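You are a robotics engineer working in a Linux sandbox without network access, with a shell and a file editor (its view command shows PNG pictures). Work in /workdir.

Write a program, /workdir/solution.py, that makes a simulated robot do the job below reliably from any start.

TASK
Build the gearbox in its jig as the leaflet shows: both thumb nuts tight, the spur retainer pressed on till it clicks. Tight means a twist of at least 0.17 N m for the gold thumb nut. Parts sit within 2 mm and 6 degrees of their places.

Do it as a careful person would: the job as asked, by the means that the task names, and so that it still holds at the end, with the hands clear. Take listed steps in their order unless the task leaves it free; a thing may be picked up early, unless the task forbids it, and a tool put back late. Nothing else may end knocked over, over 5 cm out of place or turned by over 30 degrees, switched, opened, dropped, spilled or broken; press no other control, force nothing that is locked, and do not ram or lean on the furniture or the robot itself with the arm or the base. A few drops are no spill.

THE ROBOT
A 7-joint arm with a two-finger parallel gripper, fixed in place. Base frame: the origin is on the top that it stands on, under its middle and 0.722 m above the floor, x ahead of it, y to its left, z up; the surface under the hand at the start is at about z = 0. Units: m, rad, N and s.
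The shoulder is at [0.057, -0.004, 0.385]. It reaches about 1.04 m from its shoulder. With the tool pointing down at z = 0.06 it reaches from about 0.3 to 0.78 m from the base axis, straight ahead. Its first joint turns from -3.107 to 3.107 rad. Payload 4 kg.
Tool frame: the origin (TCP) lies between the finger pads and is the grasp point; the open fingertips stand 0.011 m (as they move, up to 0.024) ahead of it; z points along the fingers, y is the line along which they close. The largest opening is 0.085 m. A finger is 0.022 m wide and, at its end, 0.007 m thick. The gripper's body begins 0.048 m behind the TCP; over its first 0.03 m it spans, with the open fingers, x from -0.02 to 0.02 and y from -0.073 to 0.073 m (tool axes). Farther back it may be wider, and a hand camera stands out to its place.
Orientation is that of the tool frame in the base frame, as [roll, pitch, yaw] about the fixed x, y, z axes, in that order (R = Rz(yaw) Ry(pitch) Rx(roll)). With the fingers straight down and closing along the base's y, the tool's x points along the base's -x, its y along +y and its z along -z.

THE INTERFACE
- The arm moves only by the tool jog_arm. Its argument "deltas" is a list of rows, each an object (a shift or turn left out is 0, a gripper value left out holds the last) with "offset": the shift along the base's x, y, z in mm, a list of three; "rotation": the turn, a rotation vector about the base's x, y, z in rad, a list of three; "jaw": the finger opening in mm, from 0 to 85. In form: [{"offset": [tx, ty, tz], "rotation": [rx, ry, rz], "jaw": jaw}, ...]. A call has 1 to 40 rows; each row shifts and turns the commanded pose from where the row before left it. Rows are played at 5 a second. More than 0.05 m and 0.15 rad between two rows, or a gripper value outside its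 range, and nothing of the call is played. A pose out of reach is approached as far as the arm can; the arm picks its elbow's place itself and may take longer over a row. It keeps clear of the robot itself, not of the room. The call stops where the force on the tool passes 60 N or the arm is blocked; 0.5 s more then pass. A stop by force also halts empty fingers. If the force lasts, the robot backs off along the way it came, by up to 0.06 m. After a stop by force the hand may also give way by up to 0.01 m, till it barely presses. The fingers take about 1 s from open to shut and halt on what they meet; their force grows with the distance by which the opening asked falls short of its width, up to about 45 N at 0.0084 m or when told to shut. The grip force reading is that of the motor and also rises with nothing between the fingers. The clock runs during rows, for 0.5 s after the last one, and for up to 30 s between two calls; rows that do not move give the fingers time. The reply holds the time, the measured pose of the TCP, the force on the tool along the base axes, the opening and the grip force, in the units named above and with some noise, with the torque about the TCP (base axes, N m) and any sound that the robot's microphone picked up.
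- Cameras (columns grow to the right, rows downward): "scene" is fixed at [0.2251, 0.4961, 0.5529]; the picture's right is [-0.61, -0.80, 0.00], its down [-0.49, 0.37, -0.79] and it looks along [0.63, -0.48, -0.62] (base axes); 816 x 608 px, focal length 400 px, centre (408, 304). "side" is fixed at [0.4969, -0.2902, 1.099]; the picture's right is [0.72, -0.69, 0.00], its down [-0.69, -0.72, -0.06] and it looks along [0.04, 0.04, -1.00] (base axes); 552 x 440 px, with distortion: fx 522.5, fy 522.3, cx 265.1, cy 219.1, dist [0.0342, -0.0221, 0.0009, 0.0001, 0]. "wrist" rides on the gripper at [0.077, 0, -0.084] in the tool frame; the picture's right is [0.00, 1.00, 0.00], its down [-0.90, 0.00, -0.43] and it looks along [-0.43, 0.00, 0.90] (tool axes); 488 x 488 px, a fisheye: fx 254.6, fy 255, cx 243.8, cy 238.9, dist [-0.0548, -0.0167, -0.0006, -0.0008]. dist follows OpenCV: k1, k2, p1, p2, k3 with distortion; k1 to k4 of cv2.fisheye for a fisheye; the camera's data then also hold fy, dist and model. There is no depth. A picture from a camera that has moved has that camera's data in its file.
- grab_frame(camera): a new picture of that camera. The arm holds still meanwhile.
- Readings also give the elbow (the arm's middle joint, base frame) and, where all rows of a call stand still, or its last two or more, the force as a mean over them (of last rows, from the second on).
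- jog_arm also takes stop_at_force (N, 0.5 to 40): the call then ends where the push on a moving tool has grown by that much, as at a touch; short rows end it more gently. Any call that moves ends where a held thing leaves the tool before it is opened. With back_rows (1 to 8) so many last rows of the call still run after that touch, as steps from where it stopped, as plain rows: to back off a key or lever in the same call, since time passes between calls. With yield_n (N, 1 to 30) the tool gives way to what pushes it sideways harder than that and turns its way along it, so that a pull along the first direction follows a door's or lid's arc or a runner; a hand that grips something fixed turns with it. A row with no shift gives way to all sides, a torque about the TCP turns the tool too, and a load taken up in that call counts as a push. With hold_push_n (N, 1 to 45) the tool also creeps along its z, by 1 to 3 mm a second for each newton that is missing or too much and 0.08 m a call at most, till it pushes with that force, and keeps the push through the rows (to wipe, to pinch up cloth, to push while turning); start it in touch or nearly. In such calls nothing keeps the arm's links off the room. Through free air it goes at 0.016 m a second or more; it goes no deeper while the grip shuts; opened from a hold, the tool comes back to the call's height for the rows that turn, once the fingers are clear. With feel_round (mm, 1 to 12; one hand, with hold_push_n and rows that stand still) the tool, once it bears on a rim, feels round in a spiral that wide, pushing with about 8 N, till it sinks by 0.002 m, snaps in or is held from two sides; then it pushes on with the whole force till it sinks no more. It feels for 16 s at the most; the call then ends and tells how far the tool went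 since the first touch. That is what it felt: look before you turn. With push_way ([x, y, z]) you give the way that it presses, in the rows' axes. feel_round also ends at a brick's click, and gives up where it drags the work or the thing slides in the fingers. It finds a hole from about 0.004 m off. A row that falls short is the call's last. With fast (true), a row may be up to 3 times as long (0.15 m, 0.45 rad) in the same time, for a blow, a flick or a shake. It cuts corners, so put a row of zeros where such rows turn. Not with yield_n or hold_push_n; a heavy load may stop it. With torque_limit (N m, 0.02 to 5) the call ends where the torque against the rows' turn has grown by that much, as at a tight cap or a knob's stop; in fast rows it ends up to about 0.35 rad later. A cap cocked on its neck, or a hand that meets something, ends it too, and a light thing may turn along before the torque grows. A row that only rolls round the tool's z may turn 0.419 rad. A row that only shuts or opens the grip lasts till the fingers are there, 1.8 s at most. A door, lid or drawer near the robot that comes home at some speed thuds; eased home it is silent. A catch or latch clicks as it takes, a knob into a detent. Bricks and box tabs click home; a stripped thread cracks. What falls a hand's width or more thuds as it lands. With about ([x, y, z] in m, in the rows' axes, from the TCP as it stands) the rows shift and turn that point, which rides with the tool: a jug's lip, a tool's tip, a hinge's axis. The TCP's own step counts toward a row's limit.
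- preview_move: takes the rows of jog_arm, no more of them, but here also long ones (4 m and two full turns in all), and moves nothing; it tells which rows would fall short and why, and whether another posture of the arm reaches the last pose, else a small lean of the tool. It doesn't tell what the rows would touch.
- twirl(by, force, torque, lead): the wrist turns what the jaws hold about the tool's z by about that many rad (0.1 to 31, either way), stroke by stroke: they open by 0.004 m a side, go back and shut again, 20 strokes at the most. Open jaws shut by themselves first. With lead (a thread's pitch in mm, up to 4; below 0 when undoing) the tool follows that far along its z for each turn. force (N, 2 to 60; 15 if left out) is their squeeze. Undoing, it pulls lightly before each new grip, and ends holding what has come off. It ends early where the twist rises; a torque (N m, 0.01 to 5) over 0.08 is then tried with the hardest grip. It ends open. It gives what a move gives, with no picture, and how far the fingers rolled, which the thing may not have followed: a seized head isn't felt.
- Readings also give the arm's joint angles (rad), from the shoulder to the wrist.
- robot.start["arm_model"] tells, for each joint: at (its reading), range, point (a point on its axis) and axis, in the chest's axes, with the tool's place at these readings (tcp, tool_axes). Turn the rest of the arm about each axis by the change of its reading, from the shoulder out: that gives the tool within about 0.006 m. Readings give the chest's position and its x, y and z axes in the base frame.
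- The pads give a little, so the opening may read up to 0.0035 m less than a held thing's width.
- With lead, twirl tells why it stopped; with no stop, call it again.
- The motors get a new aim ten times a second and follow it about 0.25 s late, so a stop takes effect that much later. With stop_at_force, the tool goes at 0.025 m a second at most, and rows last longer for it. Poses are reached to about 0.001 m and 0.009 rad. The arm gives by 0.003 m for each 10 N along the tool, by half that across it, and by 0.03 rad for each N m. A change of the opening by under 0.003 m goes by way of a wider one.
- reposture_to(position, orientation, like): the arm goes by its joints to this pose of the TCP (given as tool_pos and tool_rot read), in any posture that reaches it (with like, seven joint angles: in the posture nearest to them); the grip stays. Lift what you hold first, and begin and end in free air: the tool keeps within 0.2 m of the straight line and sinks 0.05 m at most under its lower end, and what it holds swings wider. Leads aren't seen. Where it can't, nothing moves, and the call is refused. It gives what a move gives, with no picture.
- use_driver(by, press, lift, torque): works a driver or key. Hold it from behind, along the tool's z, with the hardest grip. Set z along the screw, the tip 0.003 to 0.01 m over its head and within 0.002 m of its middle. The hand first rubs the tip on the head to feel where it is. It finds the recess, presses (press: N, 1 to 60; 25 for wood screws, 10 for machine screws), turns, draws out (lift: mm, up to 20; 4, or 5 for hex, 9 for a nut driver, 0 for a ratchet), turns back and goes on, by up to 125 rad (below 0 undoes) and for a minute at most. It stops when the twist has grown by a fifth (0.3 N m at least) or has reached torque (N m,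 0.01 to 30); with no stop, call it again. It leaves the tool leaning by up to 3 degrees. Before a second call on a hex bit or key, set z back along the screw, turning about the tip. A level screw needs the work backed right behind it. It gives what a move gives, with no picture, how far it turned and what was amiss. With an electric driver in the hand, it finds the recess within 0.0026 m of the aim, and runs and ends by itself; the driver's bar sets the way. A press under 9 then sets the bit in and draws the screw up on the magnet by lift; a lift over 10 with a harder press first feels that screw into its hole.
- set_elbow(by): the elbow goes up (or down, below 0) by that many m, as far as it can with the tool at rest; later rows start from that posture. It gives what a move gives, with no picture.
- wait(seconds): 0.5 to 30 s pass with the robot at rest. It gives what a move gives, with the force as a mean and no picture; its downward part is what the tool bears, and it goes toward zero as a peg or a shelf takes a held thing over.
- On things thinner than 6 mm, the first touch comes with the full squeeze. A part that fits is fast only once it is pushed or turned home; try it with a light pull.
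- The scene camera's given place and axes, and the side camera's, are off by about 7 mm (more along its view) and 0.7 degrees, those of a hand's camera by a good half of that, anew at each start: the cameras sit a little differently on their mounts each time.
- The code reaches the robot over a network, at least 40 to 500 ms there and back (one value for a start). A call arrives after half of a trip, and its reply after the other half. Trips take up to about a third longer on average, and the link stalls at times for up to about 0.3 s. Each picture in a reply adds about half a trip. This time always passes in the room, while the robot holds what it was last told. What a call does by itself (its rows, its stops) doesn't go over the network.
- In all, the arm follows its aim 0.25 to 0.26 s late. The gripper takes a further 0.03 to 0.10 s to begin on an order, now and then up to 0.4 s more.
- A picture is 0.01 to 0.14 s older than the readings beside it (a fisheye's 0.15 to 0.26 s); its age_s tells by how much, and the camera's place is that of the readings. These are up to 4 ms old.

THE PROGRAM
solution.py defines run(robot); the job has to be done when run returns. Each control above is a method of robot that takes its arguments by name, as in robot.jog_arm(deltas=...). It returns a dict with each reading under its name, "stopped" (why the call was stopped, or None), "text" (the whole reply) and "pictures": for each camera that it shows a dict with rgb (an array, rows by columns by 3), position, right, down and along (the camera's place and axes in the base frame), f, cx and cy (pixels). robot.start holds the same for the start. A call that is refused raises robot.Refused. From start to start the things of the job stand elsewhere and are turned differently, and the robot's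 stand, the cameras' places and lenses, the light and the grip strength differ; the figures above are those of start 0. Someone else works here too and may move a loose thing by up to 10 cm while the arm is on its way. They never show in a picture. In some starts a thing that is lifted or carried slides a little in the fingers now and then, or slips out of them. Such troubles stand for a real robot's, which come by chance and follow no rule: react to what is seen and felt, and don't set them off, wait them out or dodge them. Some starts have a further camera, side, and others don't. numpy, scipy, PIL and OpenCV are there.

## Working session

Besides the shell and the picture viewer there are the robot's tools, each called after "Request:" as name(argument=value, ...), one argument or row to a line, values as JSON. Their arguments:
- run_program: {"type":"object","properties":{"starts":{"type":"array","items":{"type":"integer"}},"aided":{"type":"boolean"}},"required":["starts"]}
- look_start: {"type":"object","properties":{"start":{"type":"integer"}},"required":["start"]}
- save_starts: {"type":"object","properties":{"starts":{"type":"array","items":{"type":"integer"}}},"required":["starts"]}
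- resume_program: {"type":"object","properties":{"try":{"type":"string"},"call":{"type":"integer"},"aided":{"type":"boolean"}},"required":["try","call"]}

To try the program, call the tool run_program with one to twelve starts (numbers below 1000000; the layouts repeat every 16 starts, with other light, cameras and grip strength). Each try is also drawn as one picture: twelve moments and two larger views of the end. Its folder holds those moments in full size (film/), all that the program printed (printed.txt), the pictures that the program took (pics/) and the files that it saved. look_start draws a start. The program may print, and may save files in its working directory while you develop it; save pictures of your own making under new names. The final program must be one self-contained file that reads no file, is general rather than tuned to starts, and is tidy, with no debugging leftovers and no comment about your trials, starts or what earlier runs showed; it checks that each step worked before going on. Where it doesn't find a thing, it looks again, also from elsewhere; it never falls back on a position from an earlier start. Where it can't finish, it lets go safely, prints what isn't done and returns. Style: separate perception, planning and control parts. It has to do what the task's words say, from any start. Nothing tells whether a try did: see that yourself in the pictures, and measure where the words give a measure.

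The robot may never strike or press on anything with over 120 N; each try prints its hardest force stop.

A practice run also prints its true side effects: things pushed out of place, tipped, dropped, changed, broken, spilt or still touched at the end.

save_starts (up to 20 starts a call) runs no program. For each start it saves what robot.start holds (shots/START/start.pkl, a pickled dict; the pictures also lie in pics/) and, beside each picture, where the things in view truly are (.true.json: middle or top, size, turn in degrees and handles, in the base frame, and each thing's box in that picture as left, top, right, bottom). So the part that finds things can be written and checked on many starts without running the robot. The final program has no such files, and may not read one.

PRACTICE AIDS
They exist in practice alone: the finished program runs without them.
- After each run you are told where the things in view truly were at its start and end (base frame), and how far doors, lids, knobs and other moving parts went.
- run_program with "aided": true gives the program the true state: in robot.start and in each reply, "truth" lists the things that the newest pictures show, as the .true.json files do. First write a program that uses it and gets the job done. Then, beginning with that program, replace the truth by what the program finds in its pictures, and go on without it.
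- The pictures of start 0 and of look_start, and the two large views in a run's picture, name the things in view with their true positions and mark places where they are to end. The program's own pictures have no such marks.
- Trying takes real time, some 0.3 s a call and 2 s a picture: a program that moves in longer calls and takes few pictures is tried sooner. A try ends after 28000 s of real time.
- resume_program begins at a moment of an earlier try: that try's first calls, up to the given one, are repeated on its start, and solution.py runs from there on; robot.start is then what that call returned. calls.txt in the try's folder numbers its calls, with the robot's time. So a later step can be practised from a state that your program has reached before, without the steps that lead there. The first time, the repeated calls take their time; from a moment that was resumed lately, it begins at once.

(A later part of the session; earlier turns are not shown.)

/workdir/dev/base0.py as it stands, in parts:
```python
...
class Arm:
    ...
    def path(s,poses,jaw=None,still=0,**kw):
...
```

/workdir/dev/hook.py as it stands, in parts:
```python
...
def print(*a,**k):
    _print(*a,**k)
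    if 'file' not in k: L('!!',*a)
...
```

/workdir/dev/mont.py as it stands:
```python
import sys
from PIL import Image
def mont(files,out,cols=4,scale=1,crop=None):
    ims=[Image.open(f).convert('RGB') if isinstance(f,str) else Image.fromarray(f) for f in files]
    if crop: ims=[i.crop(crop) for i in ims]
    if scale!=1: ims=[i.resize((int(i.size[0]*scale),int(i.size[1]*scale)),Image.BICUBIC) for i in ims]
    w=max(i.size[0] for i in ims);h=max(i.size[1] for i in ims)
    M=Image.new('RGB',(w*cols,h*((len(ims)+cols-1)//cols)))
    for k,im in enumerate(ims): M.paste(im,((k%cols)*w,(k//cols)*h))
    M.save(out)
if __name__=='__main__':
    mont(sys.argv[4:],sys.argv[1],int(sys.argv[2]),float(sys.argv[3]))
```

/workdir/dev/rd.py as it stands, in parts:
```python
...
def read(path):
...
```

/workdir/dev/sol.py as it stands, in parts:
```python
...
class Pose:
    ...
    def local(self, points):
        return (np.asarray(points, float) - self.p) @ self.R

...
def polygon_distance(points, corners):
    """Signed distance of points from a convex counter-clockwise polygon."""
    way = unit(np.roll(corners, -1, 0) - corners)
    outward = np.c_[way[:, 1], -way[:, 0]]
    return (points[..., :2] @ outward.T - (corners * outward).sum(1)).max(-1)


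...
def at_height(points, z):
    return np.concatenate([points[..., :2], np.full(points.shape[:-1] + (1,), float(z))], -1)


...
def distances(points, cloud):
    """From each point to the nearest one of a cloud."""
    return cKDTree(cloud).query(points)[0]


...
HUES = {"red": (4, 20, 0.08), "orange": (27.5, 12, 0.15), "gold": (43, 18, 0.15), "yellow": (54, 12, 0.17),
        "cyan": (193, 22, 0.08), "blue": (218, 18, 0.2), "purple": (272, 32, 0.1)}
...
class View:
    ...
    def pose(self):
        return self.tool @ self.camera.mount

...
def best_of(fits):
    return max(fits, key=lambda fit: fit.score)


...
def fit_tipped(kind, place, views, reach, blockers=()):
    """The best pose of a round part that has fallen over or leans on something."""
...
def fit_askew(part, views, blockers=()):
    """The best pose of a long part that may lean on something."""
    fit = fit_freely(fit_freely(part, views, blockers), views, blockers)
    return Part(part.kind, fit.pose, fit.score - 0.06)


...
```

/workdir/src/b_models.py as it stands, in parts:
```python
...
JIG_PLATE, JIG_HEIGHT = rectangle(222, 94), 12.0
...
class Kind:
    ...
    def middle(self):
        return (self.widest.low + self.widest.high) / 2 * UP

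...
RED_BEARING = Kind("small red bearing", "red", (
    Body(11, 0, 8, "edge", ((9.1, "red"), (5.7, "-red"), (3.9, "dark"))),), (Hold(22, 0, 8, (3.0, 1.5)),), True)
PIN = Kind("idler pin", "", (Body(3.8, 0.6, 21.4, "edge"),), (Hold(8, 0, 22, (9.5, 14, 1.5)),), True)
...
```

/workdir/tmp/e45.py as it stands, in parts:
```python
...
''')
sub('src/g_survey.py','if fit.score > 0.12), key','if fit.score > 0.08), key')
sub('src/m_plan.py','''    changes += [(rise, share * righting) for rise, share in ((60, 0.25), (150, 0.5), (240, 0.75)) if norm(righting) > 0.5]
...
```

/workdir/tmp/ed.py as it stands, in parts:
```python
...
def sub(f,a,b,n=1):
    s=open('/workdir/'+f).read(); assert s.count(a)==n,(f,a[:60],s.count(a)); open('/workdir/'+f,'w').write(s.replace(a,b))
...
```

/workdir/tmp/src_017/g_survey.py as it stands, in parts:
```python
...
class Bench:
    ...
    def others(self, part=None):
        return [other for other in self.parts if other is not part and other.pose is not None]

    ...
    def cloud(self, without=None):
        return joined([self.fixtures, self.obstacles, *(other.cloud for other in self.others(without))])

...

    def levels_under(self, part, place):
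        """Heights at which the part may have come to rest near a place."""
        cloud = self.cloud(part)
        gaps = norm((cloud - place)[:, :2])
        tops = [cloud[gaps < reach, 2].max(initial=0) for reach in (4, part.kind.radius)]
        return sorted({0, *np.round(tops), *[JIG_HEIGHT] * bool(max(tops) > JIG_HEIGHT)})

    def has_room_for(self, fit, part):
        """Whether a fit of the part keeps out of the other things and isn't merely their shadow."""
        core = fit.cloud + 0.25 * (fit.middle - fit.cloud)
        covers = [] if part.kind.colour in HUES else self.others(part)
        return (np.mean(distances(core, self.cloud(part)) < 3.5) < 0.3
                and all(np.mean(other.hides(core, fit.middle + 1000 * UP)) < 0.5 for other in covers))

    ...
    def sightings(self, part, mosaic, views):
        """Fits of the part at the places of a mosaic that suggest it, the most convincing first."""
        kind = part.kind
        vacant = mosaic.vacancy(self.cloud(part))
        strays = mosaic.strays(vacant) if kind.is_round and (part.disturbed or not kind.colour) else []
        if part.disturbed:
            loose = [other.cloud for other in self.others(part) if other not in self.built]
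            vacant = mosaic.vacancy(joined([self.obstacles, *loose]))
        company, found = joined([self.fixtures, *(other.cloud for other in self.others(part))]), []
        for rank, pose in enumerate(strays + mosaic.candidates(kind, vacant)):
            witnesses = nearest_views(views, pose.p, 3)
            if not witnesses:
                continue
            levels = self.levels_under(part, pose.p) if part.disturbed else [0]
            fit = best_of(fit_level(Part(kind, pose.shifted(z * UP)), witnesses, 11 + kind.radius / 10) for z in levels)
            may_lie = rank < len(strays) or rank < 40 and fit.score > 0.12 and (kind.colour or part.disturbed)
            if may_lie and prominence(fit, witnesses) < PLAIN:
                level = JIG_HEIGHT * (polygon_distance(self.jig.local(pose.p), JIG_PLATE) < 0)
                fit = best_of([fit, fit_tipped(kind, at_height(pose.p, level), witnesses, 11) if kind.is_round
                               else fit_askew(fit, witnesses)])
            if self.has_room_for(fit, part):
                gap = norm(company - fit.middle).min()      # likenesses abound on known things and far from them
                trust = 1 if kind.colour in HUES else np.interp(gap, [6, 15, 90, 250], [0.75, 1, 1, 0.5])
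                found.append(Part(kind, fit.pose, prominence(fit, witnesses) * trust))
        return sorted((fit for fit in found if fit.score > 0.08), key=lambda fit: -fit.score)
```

```bash
cd /workdir; cat src/r_scout.py src/t_fitter.py src/x_job.py
```

```text
# ======================================================================================
# Control: looking round
# ======================================================================================

SEARCH_ORDER = (COVER, SPUR, SLIPPER, BLUE_BEARING, RED_BEARING, RETAINER, NUT, DIFF, SHAFT, CASE, IDLER, PIN)
HIGH_SURVEY = ((0, 110), (270, 110), (270, -130), (0, -130), (-270, -130), (-270, 110))     # in the jig's frame
LOW_SURVEY = [(x * side, y) for y, side in ((140, 1), (-30, -1), (-200, 1)) for x in (-330, -110, 110, 330)]


class Scout:
    """Takes the hand camera to where it can see, and keeps the bench up to date."""

    def __init__(self, arm, bench):
        self.arm, self.bench = arm, bench
        self.floor = CEILING - 10       # the hand stays over what isn't mapped yet
        self.overview = []
        self.pairs, self.surveyed = [], []      # stereo pictures, and the places that they look at
        self.gearbox_views = []         # taken since the gearbox was last touched

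    def space(self, without=None):
        return Space(self.bench.cloud(without), self.floor, self.arm.shunned)

    def view_from(self, pose):
        """The picture from a tool pose in a list, which is empty if the arm can't go there."""
        try:
            self.arm.travel(pose, self.space())
        except Unreachable:
            return []
        return [self.arm.look()]

    def view(self, target, distance, side=0.0, slant=0.0, taken=()):
        for _ in range(5):
            pose = plan_view(self.space(), target, distance, self.arm.joints[6], side, slant, taken)
            if pose is None:
                break
            if views := self.view_from(pose):
                return views
        return []

    def map_bench(self):
        """Finds the jig, the tall things and the parts, and calibrates the camera."""
        bench = self.bench
        self.arm.line(Pose(at_height(self.arm.aim.p, 335), self.arm.aim.R), step=30)
        bench.jig = self.find_jig()
        self.map_heights([bench.jig([x, y, -JIG_HEIGHT]) for x, y in HIGH_SURVEY])
        self.floor = 50.0
        self.overview = [first for first, _ in self.pairs] + self.calibrate()
        bench.obstacles = find_obstacles(self.pairs)
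        self.take_stock()
        self.floor = 0.0

    def find_jig(self):
        share, _, jig = spot_jig(self.arm.look())
        ahead = bearing_of(self.arm.tool.p - SHOULDER)
        bearings = sorted(np.radians([-80, -48, -16, 16, 48, 80]), key=lambda bearing: abs(bearing - ahead))
        for reach, bearing in itertools.product((400, 540), bearings):
            if share > 0.7:
                break
            place = at_height(SHOULDER + rot(bearing * UP) @ X * reach, 335)
            for view in self.view_from(Pose(place, attitude(bearing, 0.2))):
                share, jig = max((share, jig), spot_jig(view)[::2], key=lambda found: found[0])
        if share < 0.45:
            raise Trouble("the jig was not found")
        return jig

    def map_heights(self, places):
        """Finds the tall things round some places from pairs of pictures."""
        for place in places:
            for first in self.view(place, 410):
                aside = first.tool.R[:, 1]
                self.arm.shift(aside * np.copysign(40, aside @ (first.tool.p - SHOULDER)))
                self.pairs.append((first, self.arm.look()))
        self.surveyed += places
        self.bench.obstacles = find_obstacles(self.pairs)

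    def calibrate(self):
        """Fits the camera's mount to pictures of the jig's outline from several sides, and gives those pictures."""
        jig, traces = self.bench.jig, []
        for skew in (0.0, 0.7):
            for turn, height, side in ((-1.6, 180, 60), (-1.6, 85, 0), (0, 85, -30), (0, 180, -60),
                                       (1.6, 85, 30), (1.6, 180, 0)):
                axes = attitude(bearing_of(jig.p - SHOULDER) + turn + skew)
                pose = Pose(jig.p + height * UP + axes @ [-55, side, 0], axes)
                if self.space().room(pose, hand_boxes(OPEN)) > 12:
                    for view in self.view_from(pose):
                        share, pixels, _ = spot_jig(view, jig)
                        traces += [(view, pixels)] * bool(share > 0.4)
            if len(traces) >= 5:
                mount, jig, misfit = calibrate(self.arm.camera, traces, jig)
                if misfit < 0.3:
                    self.arm.camera.remount(mount)
                    self.bench.jig = self.bench.gearbox = jig
                    return [view for view, _ in traces]
        raise Trouble("the camera could not be calibrated on the jig")

    def take_stock(self):
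        bench, doubtful = self.bench, []
        mosaic = Mosaic(self.overview, bench.obstacles, bench.jig.p, 540)
        bench.fixtures = joined([bench.jig(JIG_CLOUD), find_rack(mosaic, self.overview, bench.jig)])
        for part in sorted(bench.parts, key=lambda part: SEARCH_ORDER.index(part.kind)):
            for sighting in bench.sightings(part, mosaic, self.overview)[:1]:
                part.pose, part.score = sighting.pose, sighting.score
            if part.score < LIKELY or part.pose.tilt > 0.05 or part.kind.colour not in HUES:
                doubtful.append(part)
        for part in doubtful:
            self.search(part, thorough=False)
        things = joined([bench.fixtures, at_height(ROBOT_STAND / 3, 0), *(part.cloud for part in bench.others())])
        bench.bare_table = joined([find_bare_table(mosaic, things), [at_height(p.middle, 0) for p in bench.others()]])

    def inspect(self, part, guess):
        """Looks at a place from two or three sides; True if the part is there, which then has its pose."""
        target, distance = guess.middle, 130 + 0.8 * part.kind.radius
        inward = bearing_of(SHOULDER - target)
        if distances(target, self.surveyed) > 220:
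            self.map_heights([target, target + 80 * rot(inward * UP) @ X])
        part.pose = guess.pose
        views = self.view(target, distance)
        for side in (inward + 0.9, inward - 1.2):
            views += self.view(target, distance, side, 0.6, views)
            if len(views) < 2:
                continue
            fit = self.bench.best_fit(part, guess, views, 10)
            if fit.score > FAINT and norm((fit.middle - target)[:2]) > 8:
                fit = self.bench.best_fit(part, fit, views, 10)
            fit.score = min(fit.score, prominence(fit, views) + 0.11)
            if fit.score > CERTAIN or fit.score < 0.15:
                break
        if len(views) < 2 or fit.score < LIKELY:
            part.pose, part.score = None, 0.0
            return False
        part.pose, part.score = fit.pose, fit.score
        return True

    def sweeps(self, near, thorough):
        """Ever more pictures of the table: sets of views with the middle and half the size of what they cover."""
        jig = self.bench.jig
        if near is not None and thorough:
            views = self.view(near, 280) + self.view(near, 260, bearing_of(SHOULDER - near) + 1.2, 0.5)
            yield views or self.overview, near, 240
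        yield self.overview, jig.p, 540
        for distance, slant in ((250, 0.0), (300, 0.45))[:1 + thorough]:
            self.renew_overview([jig([x, y, -JIG_HEIGHT]) for x, y in LOW_SURVEY], distance, slant)
            yield self.overview, jig.p, 540
        if thorough:
            places = [at_height(SHOULDER + 520 * rot(bearing * UP) @ X, 0) for bearing in np.linspace(-1.8, 1.8, 8)]
            yield [view for place in places for view in self.view(place, 410)] or self.overview, SHOULDER, 850

    def renew_overview(self, places, distance, slant):
        side = self.bench.jig.yaw - 1.5
        self.overview = [view for place in places for view in self.view(place, distance, side, slant)] or self.overview

    def search(self, part, thorough=True):
        """Looks for a part where it was last, then round there, then all over the table; True if found."""
        tried, doubtful = [] if part.pose is None else [part.middle], [Part(part.kind)]
        if tried and part.misses < 3 and self.inspect(part, Part(part.kind, part.pose)):
            return True
        part.pose, part.misses = None, 0
        for count, (views, middle, half) in enumerate(self.sweeps(tried[0] if tried else None, thorough)):
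            sightings = self.bench.sightings(part, Mosaic(views, self.bench.obstacles, middle, half), views)
            untried = (fit for fit in sightings if all(norm(fit.middle - place) > 8 for place in tried))
            for guess in itertools.islice(untried, 3):
                tried.append(guess.middle)
                if self.inspect(part, guess) and (part.kind.colour in HUES or part.score > CERTAIN):
                    return True
                doubtful.append(Part(part.kind, part.pose, part.score))
                part.pose = None
            if count >= 2 and best_of(doubtful).score:
                break
        part.pose, part.score = best_of(doubtful).pose, best_of(doubtful).score
        return part.pose is not None

    def refit(self, part, views, reach, least=LIKELY):
        """Measures a part anew near its place; False, and no change, if it isn't seen there."""
        fit = fit_anew(part, views, reach, self.bench.neighbours(part, part.middle))
        if fit.score > least and part.pose.tilt < 0.05:
            part.pose = fit.pose
        return fit.score > least

    def confirm(self, part):
        """Measures a part and its loose neighbours from where the hand is."""
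        views = [self.arm.look()]
        for other in self.bench.neighbours(part, part.middle):
            if other not in self.bench.built and other.kind.colour in HUES:
                self.refit(other, views, 4)
        return self.refit(part, views, 6, 0.24)

    def view_gearbox(self, count):
        """Measures the gearbox, which is to have so many parts in it, from the side and from above."""
        target = self.bench.gearbox([0, 0, STEPS[count - 1].z])
        if norm(self.arm.tool.p - target) < 160:
            views = [self.arm.look()]
        else:
            views = self.view(target, 160, bearing_of(SHOULDER - target) + 0.9, 0.5)
        views += self.view(target, 150, taken=views)
        if not (views and self.bench.fit_gearbox(count, views)):
            raise Trouble("the gearbox does not look as it should")
        self.gearbox_views = views

    def measure_place(self, step):
        """Where exactly a step's part belongs."""
        if self.bench.built and not self.gearbox_views:
            self.view_gearbox(len(self.bench.built))
        return self.bench.fit_place(step, self.gearbox_views)

    def check_seated(self, part):
        """Looks whether the part that was just put in has stayed there."""
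        part.score, part.disturbed = 0.0, True
        self.view_gearbox(len(self.bench.built) + 1)
        if not self.refit(part, self.gearbox_views, 2, FAINT):
            raise Trouble("it is not seen in its place")
        part.score = CERTAIN


# ======================================================================================
# Control: handling the parts
# ======================================================================================

NUT_PITCH = 1.0
# Squeeze and torque for each round of strokes; less torque once the pads are found to slip.
NUT_ROUNDS = [(20, 0.25)] * 2 + [(45, 0.25)] + [(45, 0.21)] * 2 + [(45, 0.19)] * 2
LIGHT_PUSH, RETAINER_PUSH = 9.0, 30.0


class Fitter:
    """Fetches the parts and builds them in."""

    def __init__(self, arm, bench, scout):
        self.arm, self.bench, self.scout = arm, bench, scout
        self.part = self.grip = None    # what is in the hand

    @property
    def held_pose(self):
        return self.arm.tool @ self.grip.pose.inverse()

    def build_in(self, step):
        """Does one step of the leaflet, trying again where something goes wrong."""
        self.arm.shunned.clear()
        self.arm.heard_click = False
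        patience = 12.0
        while patience > 0:
            part = self.choose(step.kind)
            try:
                if part.score < LIKELY and not self.scout.search(part):
                    patience, part.disturbed = patience - 3, True
                    raise Trouble("it was not found")
                if self.advance(part, step):
                    self.bench.built.append(part)
                    return
                patience -= 0.5
            except Trouble as trouble:
                print(f"{step.kind.name}: {trouble}")
                patience -= 0.3 if isinstance(trouble, Unreachable) else 1
                part.setbacks += 1
                self.empty_hand()
        raise Trouble(f"the {step.kind.name} could not be built in")

    def choose(self, kind):
        """The handiest loose part of a kind."""
        def bother(part):
            if part.pose is None:
                return 3000
            hemmed_in = distances(part.cloud, self.bench.cloud(part)).min() < 5
            return norm(part.middle - self.bench.jig.p) + 1000 * (hemmed_in + part.setbacks // 2)

        return min((part for part in self.bench.parts if part.kind is kind and part not in self.bench.built),
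                   key=lambda part: (not part.disturbed, bother(part)))

    def advance(self, part, step):
        """Works on a part; True if it is then built in, False if it has only been made handier."""
        place, over = self.scout.measure_place(step), np.inf
        if not is_in_place(part, place, step.proud):
            transfer = self.fetch(part, place)
            if not transfer.building:
                self.set_down([transfer.goal])
                return False
            over = self.seat(step, transfer.goal)
            self.scout.check_seated(part)
        home = Pose(at_height(part.pose.p, place.p[2]), place.R)
        if step.kind is NUT:
            self.tighten(part, home)
        if step.proud or over > SEATED:
            self.press_home(part, home)
        return True

    def fetch(self, wanted, place):
        """Picks up a part, or one that is in its way; gives the plan for it."""
        arm, scout = self.arm, self.scout
        for _ in range(4):
            transfer = plan_move(self.bench, scout.space, wanted, place, arm.tool)
            if transfer is None:
                break
            part, hold, hand = transfer.part, transfer.grip.hold, transfer.source @ transfer.grip.pose
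            part.pose = transfer.source
            arm.jaw(hold.opening)
            arm.travel(hand.shifted(-STANDOFF * hand.axis), scout.space())
            if not scout.confirm(part):
                part.score = 0.0
                scout.search(part)
                raise Trouble(f"the {part.kind.name} is not where it was seen")
            hand = part.pose @ transfer.grip.pose
            if grip_penalty(scout.space(part), hand, hold, -hand.axis) < np.inf:
                self.take(part, hold, hand)
                return transfer
        arm.shunned.clear()
        wanted.score, wanted.misses = 0.0, wanted.misses + 1
        raise Trouble("there is no room to take hold of it")

    def take(self, part, hold, hand):
        arm, standoff = self.arm, self.arm.aim
        reached = arm.creep(hand) or arm.tool.is_near(hand, 1.5, 0.05)
        if not (reached and arm.grasp(hold)):
            part.score, part.disturbed, part.misses = 0.0, True, part.misses + 1
            arm.shunned += [] if reached else [hand]
            arm.jaw(hold.opening)
            arm.line(standoff)
            raise Trouble("the fingers did not get hold of it" if reached else "the hand met something on the way")
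        self.part, self.grip, part.misses = part, closed_grip(hold, part.pose.inverse() @ arm.tool), 0
        space, boxes = self.scout.space(part), np.array([*hand_boxes(hold.width), *load_boxes(part.kind, self.grip)])
        ways = [way for way in (UP, -hand.axis) if posture(hand.shifted(STANDOFF * way)) is not None]
        way = max(ways, key=lambda way: min(space.gaps(hand.shifted(STANDOFF * way), boxes).min(), 10))
        arm.shift(STANDOFF * way, step=12)

    def carry(self, goal, height):
        """Brings the held part to a height over a pose; False if a long part has swung far in the fingers."""
        arm, part, grip = self.arm, self.part, self.grip
        arm.travel((goal @ grip.pose).shifted(height * UP), self.scout.space(part), load_boxes(part.kind, grip))
        if part.kind.is_round:
            return True
        fit = fit_held(Part(part.kind, self.held_pose), arm.look(), arm.tool(grip.pinch))
        swing = fit.pose.angle_to(self.held_pose)
        if swing < 0.15:
            self.grip = Grip(grip.hold, fit.pose.inverse() @ arm.tool)
        return swing < 0.15

    def let_go(self):
        arm = self.arm
        self.part.pose, hold = self.held_pose, self.grip.hold
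        self.part = self.grip = None
        arm.jaw(hold.opening - 2)
        arm.shift(STANDOFF * UP, step=12)

    def set_down(self, goals):
        """Leaves the held part on the table in one of the poses."""
        arm, part = self.arm, self.part
        goal = plan_handhold(self.scout.space(part), goals, self.grip, arm.tool, False)[1] or goals[0]
        self.carry(goal, 35)
        arm.touch((goal @ self.grip.pose).shifted(-8 * UP))
        self.let_go()
        part.pose, part.score, part.disturbed = Pose(at_height(part.pose.p, goal.p[2]), goal.R), 0.0, False

    def put_aside(self):
        self.set_down(next(resting_places(self.bench, self.scout.space(self.part), self.part)) or [self.part.pose])

    def empty_hand(self):
        """After a trouble, sets down what is still held or notes where it fell."""
        for _ in range(4):
            if self.part is None or not self.arm.held_width:
                break
            try:
                self.put_aside()
            except Trouble as trouble:
                print(f"{self.part.kind.name}: {trouble}")
        if self.part is not None:
            part, came_from = self.part, self.arm.came_from.p - self.arm.tool.p
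            if self.arm.held_width:
                self.arm.touch(Pose(at_height(self.arm.tool.p, 0), self.arm.tool.R))
            self.let_go()
            part.pose = level_pose(*(part.pose.p + came_from / 2)[:2], 0, part.pose.yaw)
            part.score, part.disturbed = 0.0, True

    def seat(self, step, goal):
        """Puts the held part into its place and lets go; gives how far over its place it was felt to stop."""
        arm, part = self.arm, self.part
        entry = goal.shifted(step.entry * UP)
        if not self.carry(entry, 20):
            raise Trouble("it has swung in the fingers")
        hover, hand, self.scout.gearbox_views = arm.aim, goal @ self.grip.pose, []
        arm.creep(hand.shifted((step.entry + 5) * UP), 0.35)
        self.sink(hand, step.proud)
        *aside, over = arm.tool.p - hand.p
        missed_thread = step.kind is NUT and over < SEATED
        missed_boss = step.kind is PIN and norm(aside) > 3
        if missed_thread or missed_boss or over > step.guided:
            arm.line(Pose(at_height(arm.aim.p, hover.p[2]), arm.aim.R), step=5)
            if missed_thread:
                self.put_aside()
                part.pose, part.score = part.pose @ overturned(NUT), CERTAIN
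            raise Trouble("it is upside down" if missed_thread else "it did not go into its place")
        self.let_go()
        part.pose = goal.shifted(at_height(np.array(aside) / 2, step.proud * (over > SEATED)))
        return over

    def sink(self, hand, proud):
        """Lowers the held part, feeling for the way in where it catches more than `proud` of its place."""
        arm = self.arm
        arm.touch(hand.shifted(-3 * UP))
        for _ in range(3):
            caught_at = arm.tool.p[2]
            if caught_at - hand.p[2] < proud + SEATED:
                break
            arm.press(LIGHT_PUSH, feel_round=3)
            arm.shift(3 * UP)
            arm.touch(Pose(at_height(arm.tool.p, hand.p[2] - 3), arm.tool.R), 5)
            if arm.tool.p[2] > caught_at - 1.5:
                break

    def stand_over(self, part, home, grip, opening):
        """Brings the empty hand over a part; gives the tool pose of that grip once the part is home."""
        arm = self.arm
        pose = plan_handhold(self.scout.space(part), spins(home), grip, arm.tool, True)[1]
        if pose is None:
            raise Unreachable("there is no room for the hand over it")
        hand, self.scout.gearbox_views = pose @ grip.pose, []
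        arm.jaw(opening)
        if not arm.tool.is_near(hand.shifted(STANDOFF * UP), 15, 0.3):
            arm.travel(hand.shifted(STANDOFF * UP), self.scout.space())
        return hand

    def tighten(self, nut, home):
        """Spins a nut down its stud until it takes the full torque."""
        arm, grip = self.arm, min(grips(NUT), key=lambda option: option[0])[1]
        opening, nut.score = grip.hold.opening, 0.0
        hand = self.stand_over(nut, home, grip, opening)
        for squeeze, torque in NUT_ROUNDS:
            upright = rot(np.cross(arm.tool.axis, -UP)) @ arm.tool.R     # keeps the roll that the strokes left
            if not arm.creep(Pose(hand.p + 3 * UP, upright), 0.8):
                break
            arm.call("twirl", by=20, force=squeeze, torque=torque, lead=NUT_PITCH)
            if "stopped" in arm.reply["text"]:
                break
        outcome = arm.reply["text"]
        arm.jaw(opening)
        arm.shift(STANDOFF * UP, step=12)
        if "rose to the torque" not in outcome:
            raise Trouble("it did not come tight")

    def press_home(self, part, home):
        """Presses on a part with the fingertips and feels whether it stands at its right height."""
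        arm, (top, grip) = self.arm, pressing_grip(part.kind, home, self.bench.cloud(part))
        hand = self.stand_over(part, top, grip, grip.hold.width)
        arm.creep(hand.shifted(10 * UP), 1.0)
        arm.touch(hand.shifted(-4 * UP))
        arm.press(RETAINER_PUSH if part.kind is RETAINER else LIGHT_PUSH)
        if arm.tool.p[2] - hand.p[2] > SEATED:
            arm.press(2 * LIGHT_PUSH, feel_round=2)
        over = arm.tool.p[2] - hand.p[2]
        arm.shift(STANDOFF * UP, step=12)
        part.pose, part.score = home.shifted(over * UP), CERTAIN * (over > -SEATED - 1)
        if over > SEATED or not part.score:
            raise Trouble("it does not stand at its right height")
        if part.kind is RETAINER and not arm.heard_click:
            raise Trouble("it did not click")


# ======================================================================================
# The job
# ======================================================================================


def run(robot):
    arm, bench = Arm(robot), Bench(step.kind for step in STEPS)
    scout = Scout(arm, bench)
    fitter = Fitter(arm, bench, scout)
    try:
        scout.map_bench()
        for step in STEPS:
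            fitter.build_in(step)
        print("The gearbox is built.")
    except Trouble as trouble:
        missing = ", ".join(step.kind.name for step in STEPS[len(bench.built):])
        print(f"Stopped because {trouble}. Not built in: {missing}.")
    with suppress(Trouble):
        arm.shift(60 * UP)
```

```bash
cd /workdir; cp -r src tmp/src_018; cat dev/rd.py; cat dev/hook.py; cat dev/stress.py; cat tmp/t69.py; ls runs | tail -30
```

```text
import sys; sys.path.insert(0,'/workdir/dev')
from data import *
def read(path):
    f=open(path+'/shots.pkl','rb'); R=[]
    while True:
        try: R.append(pickle.load(f))
        except Exception: break
    cam=Camera(R[0]['pic']); M=[r for r in R if 'mount' in r]; info=M[-1] if M else {}; info['start']=R[0]['start']
    if M: cam.remount(Pose(*info['mount']))
    V=[]
    for r in R:
        if 'png' in r:
            v=View(cam,cv2.imdecode(r['png'],1),Pose(r['p'],r['R']),r['opening']); v.rec=r; v.tag=r['tag']; v.n=r['n']; V.append(v)
    return info,V
def bench_at(info,v):
    s=v.rec['state']; B=Bench(()); B.jig=Pose(*info['jig']); B.obstacles,B.fixtures,B.bare_table=info['ob'],info['fx'],info['bare']
    B.parts=[Part(KINDS[n],p and Pose(*p),sc,d) for n,p,sc,d in s['parts']]; B.built=[B.parts[i] for i in s['built']]
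    held=None
    if s['held']:
        i,h,p,R=s['held']; held=(B.parts[i],Grip(B.parts[i].kind.holds[h],Pose(p,R)))
    return B,held
def truth_of(v,part):
    c=part.pose(part.kind.height/2*UP); T=[t for t in v.rec['truth'] or [] if t['name']==part.kind.name]
    return min(T,key=lambda t:norm(np.array(t['centre'])*1000-c)) if T else None


# ---- dev hook ----
import pickle, time, sys, traceback, functools
np.set_printoptions(precision=1,suppress=True,linewidth=200)
cv2.setNumThreads(1)
class D: f=None; arm=None; truth=[]; n=0; bench=None; pk=None; fitter=None; last=None
def L(*a):
    if D.f is None: D.f=open('log.txt','w')
    print('%6.1f'%(D.arm.reply['t'] if D.arm else 0),*a,file=D.f,flush=True)
def PK(o):
    if D.pk is None: D.pk=open('shots.pkl','wb')
    pickle.dump(o,D.pk); D.pk.flush()
def err(part):
    if part.pose is None: return 'none'
    c=part.pose(part.kind.height/2*UP); T=[t for t in D.truth or [] if t['name']==part.kind.name and 'centre' in t]
    s='%s s%.2f at %s tilt %.0f'%(part.kind.name,part.score,c,np.degrees(part.pose.tilt))
    if not T: return s
    t=min(T,key=lambda t:norm(np.array(t['centre'])*1000-c))
    return s+' ERR %s ttilt %s'%(c-np.array(t['centre'])*1000,t['tilt'])+('' if part.kind.is_round else ' dyaw %.1f'%np.degrees(wrap(part.pose.yaw-np.radians(t['yaw']))))
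def state():
    b=D.bench; f=D.fitter
    return dict(parts=[(p.kind.name,None if p.pose is None else (p.pose.p,p.pose.R),p.score,p.disturbed) for p in b.parts],built=[b.parts.index(p) for p in b.built],
        held=None if f.part is None else (b.parts.index(f.part),0 if f.grip.hold.loose else f.part.kind.holds.index(f.grip.hold),f.grip.pose.p,f.grip.pose.R))
def around(cls,name,after=None,before=None):
    g=globals(); old=g[name] if cls is None else getattr(cls,name)
    def new(*a,**k):
        if before: before(*a,**k)
        r=old(*a,**k)
        if after: after(r,*a,**k)
        return r
    if cls is None: g[name]=new
    else: setattr(cls,name,new)
STD=('stops so far','t:','tool_','force:','torque:','opening','grip_f','joint','elbow','chest','mean force')
class Spy:
    def __init__(s,r): s._r=r; s.start=r.start; s.Refused=r.Refused; s.calls=0
    def __getattr__(s,n):
        def f(**k):
            s.calls+=1
            try: r=getattr(s._r,n)(**k)
            except s._r.Refused as e: L('  REFUSED',n,k.get('position'),str(e)[:150]); raise
            if n=='grab_frame': D.truth=r.get('truth')
            else:
                x=[l for l in r['text'].split('\n') if l and not l.startswith(STD) and 'changed by as much' not in l]
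                if x: L('  >>',n,' / '.join(x).replace('; the commanded pose is now the measured one','')[:260],'F',r['force'],*(['q7 %.2f->%.2f'%(D.arm.joints[6],r['joint angles'][6]),'moved',np.array(r['tool_pos'])*1000-D.arm.tool.p,r['stopped']] if n=='twirl' else []))
                watch(n,r)
                if r['t']>LIMIT and not D.over: D.over=True; raise TimeoutError
            return r
        return f
LIMIT=2400; D.over=False; D.rel=None
def watch(n,r):
    f=D.fitter
    if f is None or f.part is None or not r.get('truth'): D.rel=None; return
    tool=Pose(np.array(r["tool_pos"])*1000,Rotation.from_euler("xyz",r["tool_rot"]).as_matrix())
    T=[t for t in r['truth'] if t['name']==f.part.kind.name and 'centre' in t]
    if not T: return
    t=min(T,key=lambda t:norm(np.array(t['centre'])*1000-tool.p)); rel=tool.local(np.array(t['centre'])*1000)
    if D.rel is None: D.rel=f.grip.pose.local(f.part.kind.height/2*UP)
    if norm(rel-D.rel)>1.6: L('  SLID',n,'t %.1f'%r['t'],rel-D.rel,'tilt',t['tilt'],'open %.1f'%(r['opening']*1000)); D.rel=rel
def _look(v,arm):
    tag='<'.join(f.name for f in traceback.extract_stack()[::-1] if f.name not in('new','_look','view_from','view','<listcomp>'))[:40]
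    PK(dict(n=D.n,png=cv2.imencode('.png',v.rgb)[1],tag=tag,p=v.tool.p,R=v.tool.R,opening=v.opening,truth=D.truth,t=arm.reply['t'],state=state(),call=arm.robot.calls)); v.n=D.n; D.n+=1
around(Arm,'look',_look)
def _init(r,f,arm,bench,scout): D.arm,D.bench,D.fitter=arm,bench,f; PK(dict(pic=arm.robot.start['pictures']['wrist'],start={k:v for k,v in arm.robot.start.items() if k!='pictures'}))
around(Fitter,'__init__',_init)
def _map(r,s):
    b=s.bench; m=s.arm.camera.mount; PK(dict(mount=(m.p,m.R),jig=(b.jig.p,b.jig.R),ob=b.obstacles,fx=b.fixtures,bare=b.bare_table)); L('mapped jig',b.jig.p,np.degrees(b.jig.yaw).round(1),'bare',len(b.bare_table),'cpu %.0f'%time.process_time())
around(Scout,'map_bench',_map); around(Scout,'take_stock',None,lambda s:_map(0,s))
around(Scout,'inspect',lambda r,s,p,g:L(' inspect #%d'%(D.n-1),p.kind.name,r,'guess',g.middle,'%.2f'%g.score,'|',err(D.last) if D.last else ''))
around(Bench,'best_fit',lambda r,*a:setattr(D,'last',r))
around(None,'fit_anew',lambda r,*a:setattr(D,'lvl',r))
around(Scout,'refit',lambda r,s,p,v,reach,*a:L('  refit #%d'%(D.n-1),sys._getframe(2).f_code.co_name,r,err(D.lvl)) if reach!=4 else 0)
around(None,'fit_level',lambda r,*a:setattr(D,'fl',r))
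around(Bench,'fit_gearbox',lambda r,b,n,v:L('  gearbox #%d'%(D.n-1),r,len(v),'s%.2f'%D.fl.score,'play',b.jig.local(D.fl.pose.p)[:2],err(Part(CASE,D.fl.pose)).split('tilt 0',1)[-1]))
around(Bench,'fit_place',lambda r,b,s,v:norm(r.p-b.place_of(s).p)<.6 or L('  place shift',r.p-b.place_of(s).p))
around(None,'fit_held',lambda r,p,v,*a:L('  held #%d'%v.n,'swing %.0f'%np.degrees(r.pose.angle_to(p.pose)),'s%.2f'%r.score,err(r).split('ERR')[-1]))
around(Fitter,'build_in',None,lambda f,s:L('=====',STEPS.index(s),s.kind.name,'call',f.arm.robot.calls,'cpu %.0f'%time.process_time()))
around(None,'plan_move',lambda r,b,s,p,*a:r and L(' plan','' if r.part is p else 'OTHER '+r.part.kind.name,'direct',r.building,'w',r.grip.hold.width,'lean %.0f'%np.degrees(r.grip.lean),'tip %.1f'%lowest(r.grip.pose,hand_boxes(r.grip.hold.width))[0],'q',posture(r.source@r.grip.pose)))
around(Arm,'creep',lambda r,a,g,*x:r and norm(a.tool.p-g.p)<1 or L('  creep',r,a.tool.p-g.p,'F',a.force))
around(Arm,'touch',lambda r,a,g,*x:L('  touch',a.tool.p-g.p,'F',a.force))
around(Arm,'press',lambda r,a,f,*x,**k:L('  press',f,k,a.tool.p,'F',a.force,'open %.1f'%a.opening))
around(Arm,'grasp',lambda r,a,w:L('  grasp',r,w.width,w.loose,'%.1f'%a.opening,a.reply['grip_force'],'F',a.force))
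_print=print
def print(*a,**k):
    _print(*a,**k)
    if 'file' not in k: L('!!',*a)
_run=run
def run(robot):
    try: _run(Spy(robot))
    except TimeoutError: L('!! LIMIT')
    except Exception: L(traceback.format_exc()); raise
    finally: L('end cpu %.0f'%time.process_time())


# ---- stress harness: lets parts fall on the way, to practise the recovery ----
_carry=Fitter.carry; D.dropped=set(); D.rng=None; PDROP=0.3
def carry(self,goal,height):
    arm=self.arm; k=len(self.bench.built)
    if D.rng is None: D.rng=np.random.default_rng(int(arm.robot.start['pictures']['wrist']['rgb'].astype(np.int64).sum()))
    if height==20 and k not in D.dropped:
        D.dropped.add(k)
        if D.rng.random()<PDROP:
            end=(goal@self.grip.pose).shifted(height*UP); frac=D.rng.uniform(.15,1.0); way=(end.p-arm.aim.p)*frac; way[2]=max(end.p[2]-arm.aim.p[2],0)
            boxes=np.array([*hand_boxes(arm.opening+12),*load_boxes(self.part.kind,self.grip)]); sp=self.scout.space(self.part)
            P=[arm.aim.shifted(at_height(way*f,way[2])) for f in np.linspace(0,1,12)]
            if all(posture(p) is not None and sp.room(p,boxes)>6 for p in P):
                arm.shift(way[2]*UP); n=max(int(norm(way[:2])/22),3); rows=[{'offset':(at_height(way,0)/n).tolist()} for i in range(n)]
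                rows[-1]['jaw']=float(min(arm.opening+12,85)); arm.held_width=0.0
                arm.call('jog_arm',None,deltas=rows); L('!! FORCED DROP',self.part.kind.name,'at',self.bench.jig.local(self.held_pose.p))
                raise Dropped('forced')
    return _carry(self,goal,height)
Fitter.carry=carry
import sys; sys.path.insert(0,'/workdir/dev')
from rd import *
cv2.setNumThreads(1); ims=[]
for r,ns in (('016_start42',(68,69)),('016_start33',(44,45)),('016_start47',(57,58))):
    info,V=read('/workdir/runs/'+r); W=[V[n] for n in ns]
    B,_=bench_at(info,W[-1]); B.gearbox=B.jig; pin=B.parts[3]; c=[np.array(t['centre'])*1000 for w in W for t in w.rec['truth'] if t['name']==PIN.name][0]
    t0=time.time(); F=B.sightings(pin,Mosaic(W,B.obstacles,c+[30,30,0],240),W); print(r,c,time.time()-t0)
    F=[f for i,f in enumerate(F) if all(norm(f.middle-g.middle)>8 for g in F[:i])]
    for f in (F*3)[:6]:
        b=np.sort(Probes(f,W,freedoms_of([X,Y])).rate(spokes(24)[:,:2]*13.8))
        print('   ',f.middle,'%.2f t%.0f'%(f.score,np.degrees(f.pose.tilt)),'max %.2f top6 %.2f'%(f.score+b.mean()-b[-1],f.score+b.mean()-b[-6:].mean()),'gap %.0f'%np.median(distances(f.cloud,B.cloud(pin))),[round(Probes(f,[v],freedoms_of([X,Y])).rate(np.zeros((1,2)))[0],2).item() for v in W], '*'*int(norm(f.middle-c)<11))
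        ims+=[overlay(v,[f],20,120) for v in W]
mont(ims,'tmp/a.png',12)
016_start40
016_start41
016_start42
016_start44
016_start45
016_start47
017_start48
017_start50
017_start52
017_start54
017_start55
017_start56
017_start57
017_start58
017_start59
017_start60
017_start62
017_start63
018_start65
018_start66
018_start67
018_start68
018_start69
018_start70
018_start72
018_start73
018_start74
018_start76
018_start77
018_start79
```

```bash
cd /workdir; cat dev/build.sh; cat dev/data.py; cat dev/scan.py; df -h /workdir | tail -1
```

```text
#!/bin/bash
# usage: build.sh [extra files appended]
cd /workdir; cat src/[a-y]_*.py > dev/sol.py; cat dev/sol.py "$@" > solution.py; python3 -c "import ast;ast.parse(open('solution.py').read())"
import sys,pickle,time,glob; sys.path.insert(0,'/workdir/dev')
from sol import *
from mont import mont
np.set_printoptions(precision=2,suppress=True,linewidth=200)
def load(path):
    info,log=pickle.load(open(path+'/shots.pkl','rb')); cam=Camera(info['pic']); cam.remount(Pose(*info['mount']))
    V=[]
    for l in log:
        v=View(cam,l['rgb'],Pose(l['p'],l['R']),l['opening']); v.tag=l['tag']; v.rec=l; V.append(v)
    return info,Pose(*info['jig']),V
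def crop(v,P,half,scale):
    u,w=v.project(np.array(P,float)); im=cv2.getRectSubPix(v.rgb,(2*half+1,2*half+1),(float(round(u)),float(round(w))))
    return cv2.resize(im,None,fx=scale,fy=scale,interpolation=cv2.INTER_CUBIC)
RUNS=['runs/010_start0']+[f'runs/011_start{s}' for s in (1,2,3,5,6,7,9,10,11,13,14)]
KINDS={k.name:k for k in (CASE,COVER,BLUE_BEARING,RED_BEARING,PIN,IDLER,DIFF,SHAFT,NUT,SLIPPER,SPUR,RETAINER)}
def overlay(v,parts,half,size,centre=None):
    c=v.project(parts[0].pose(parts[0].kind.height/2*UP) if centre is None else centre).round(); sc=size/(2*half+1)
    im=cv2.resize(cv2.getRectSubPix(v.rgb,(2*half+1,2*half+1),tuple(map(float,c))),(size,size),interpolation=cv2.INTER_CUBIC)
    for p in parts:
        cues,pts,*_=p.edges(v.pose.p); ok=~p.hides(pts,v.pose.p)
        for cue,q in zip(cues[ok],(v.project(pts[ok])-c+half+.5)*sc-.5): cv2.circle(im,tuple(int(round(a*8)) for a in q),8,(0,255,0) if cue=='edge' else (255,0,255),-1,cv2.LINE_AA,3)
    return im
# near misses of a run: python3 dev/scan.py 015
import sys,glob,re,numpy as np
for f in sorted(glob.glob(f'/workdir/runs/{sys.argv[1]}_start*/log.txt'),key=lambda f:int(re.findall(r'start(\d+)',f)[0])):
    out=[]; step='map'; seen=set()
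    for l in open(f):
        m=None
        if '=====' in l: step=l.split()[2]
        elif '!!' in l: m=l.split('!!')[1].strip().split(': ')[-1][:28]
        elif 'feel_round' in l: m='feel'
        elif 'SLID' in l and 'open 0.' not in l: m='slid'+re.sub(r'\s+',' ',re.search(r'\[.*\] tilt \d+',l).group())
        elif 'held #' in l and 'swing 0' not in l: m=re.search(r'swing \d+',l).group()
        elif 'creep False' in l or 'REFUSED' in l or 'place shift' in l: m=re.sub(r'\s+',' ',l[7:48])
        elif 'gearbox #' in l and float(re.search(r' s(-?[\d.]+)',l).group(1))<.36: m='gb'+re.search(r' s(-?[\d.]+)',l).group()
        elif ('refit' in l) and 'True' in l and 'ERR' in l:
            e=np.array(re.search(r'ERR \[(.*?)\]',l).group(1).split(),float); s=float(re.search(r' s(-?[\d.]+) at',l).group(1))
            if np.hypot(*e[:2])>1.6 or abs(e[2])>1.4 or s<.3: m=f"{l.split()[3][:5]} s{s} {e}"
        elif 'inspect' in l and 'False' in l: m='insF'
        if m: out.append(f'{step}:{m}')
    print(re.findall(r'start(\d+)',f)[0],' | '.join(f'{o} x{out.count(o)}' if out.count(o)>1 else o for o in dict.fromkeys(out)))
/dev/vda        252G  6.9G   75G   9% /
```

```bash
cd /workdir/tmp; cat > e47.py <<'EOF'
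from ed import *
sub('src/g_survey.py','''        core = fit.cloud + 0.25 * (fit.middle - fit.cloud)
        covers = [] if part.kind.colour in HUES else self.others(part)
        return (np.mean(distances(core, self.cloud(part)) < 3.5) < 0.3
''','''        core, cloud = fit.cloud + 0.25 * (fit.middle - fit.cloud), self.cloud(part)
        covers = [] if part.kind.colour in HUES else self.others(part)
        return (fit.middle[2] > self.level_at(fit.middle)
                and np.mean(distances(core, cloud[cloud[:, 2] > fit.cloud[:, 2].min() + 2.5]) < 3.5) < 0.3
''')
sub('src/g_survey.py','''    def levels_under(self, part, place):
''','''    def level_at(self, place):
        """The height of the table or, if it stands there, the jig."""
        return JIG_HEIGHT * (polygon_distance(self.jig.local(place), JIG_PLATE) < 0)

    def levels_under(self, part, place):
''')
sub('src/g_survey.py','''                level = JIG_HEIGHT * (polygon_distance(self.jig.local(pose.p), JIG_PLATE) < 0)
                fit = best_of([fit, fit_tipped(kind, at_height(pose.p, level), witnesses, 11) if kind.is_round
                               else fit_askew(fit, witnesses)])
''','''                place = at_height(pose.p, self.level_at(pose.p))
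                fit = best_of([fit, fit_tipped(kind, place, witnesses, 11) if kind.is_round
                               else fit_askew(fit, witnesses)])
''')
EOF
python3 e47.py; cd ..; dev/build.sh dev/hook.py; cat > tmp/t71.py <<'EOF'
import sys; sys.path.insert(0,'/workdir/dev')
from rd import *
cv2.setNumThreads(1); ims=[]
for r,name in (('018_start66',RED_BEARING),('018_start73',RED_BEARING),('018_start76',PIN),('018_start79',PIN)):
    info,V=read('/workdir/runs/'+r)
    W=[v for v in V if v.tag.startswith('sweeps<search')]
    print(r,[(v.n) for v in W][:12])
EOF
python3 tmp/t71.py; for s in 66 73 76 79; do grep -n "FORCED" runs/018_start$s/log.txt | head; done
```

```text
018_start66 [36, 37, 46, 47, 90, 91, 92, 93, 94, 95, 96, 104]
018_start73 [43, 44, 80, 81, 127, 128, 152, 153, 163, 164, 176, 177]
018_start76 [35, 36, 70, 71, 114, 115, 137, 138, 154, 155]
018_start79 [39, 40, 49, 50, 61, 62, 69, 70, 86, 87, 125, 126]
35: 318.3 !! FORCED DROP small red bearing at [-63.4 -17.2  32.8]
13: 204.4 !! FORCED DROP gearbox case at [-9.   5.9 34.4]
159:1049.2 !! FORCED DROP top shaft at [-119.2   13.    41.5]
213:1611.2 !! FORCED DROP gold thumb nut at [-12.   82.1  71.2]
234:1949.3 !! FORCED DROP large blue bearing at [ 38.5 -50.1  68.9]
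253:2039.1 !! FORCED DROP small red bearing at [-114.  -100.5   91.7]
273:2171.2 !! FORCED DROP slipper plate at [142.3 -54.8  92. ]
296:2348.9 !! FORCED DROP spur retainer at [-69.8 -42.9  90.9]
19: 224.5 !! FORCED DROP gearbox case at [-13.4   8.5  33.4]
46: 484.3 !! FORCED DROP small red bearing at [-165.6   15.5   33.3]
60: 556.3 !! FORCED DROP idler pin at [-38.3 -36.2  37.3]
28: 320.4 !! FORCED DROP small red bearing at [ 14.6 -50.1  32. ]
46: 442.4 !! FORCED DROP idler pin at [-10.4  -8.8  36.7]
```

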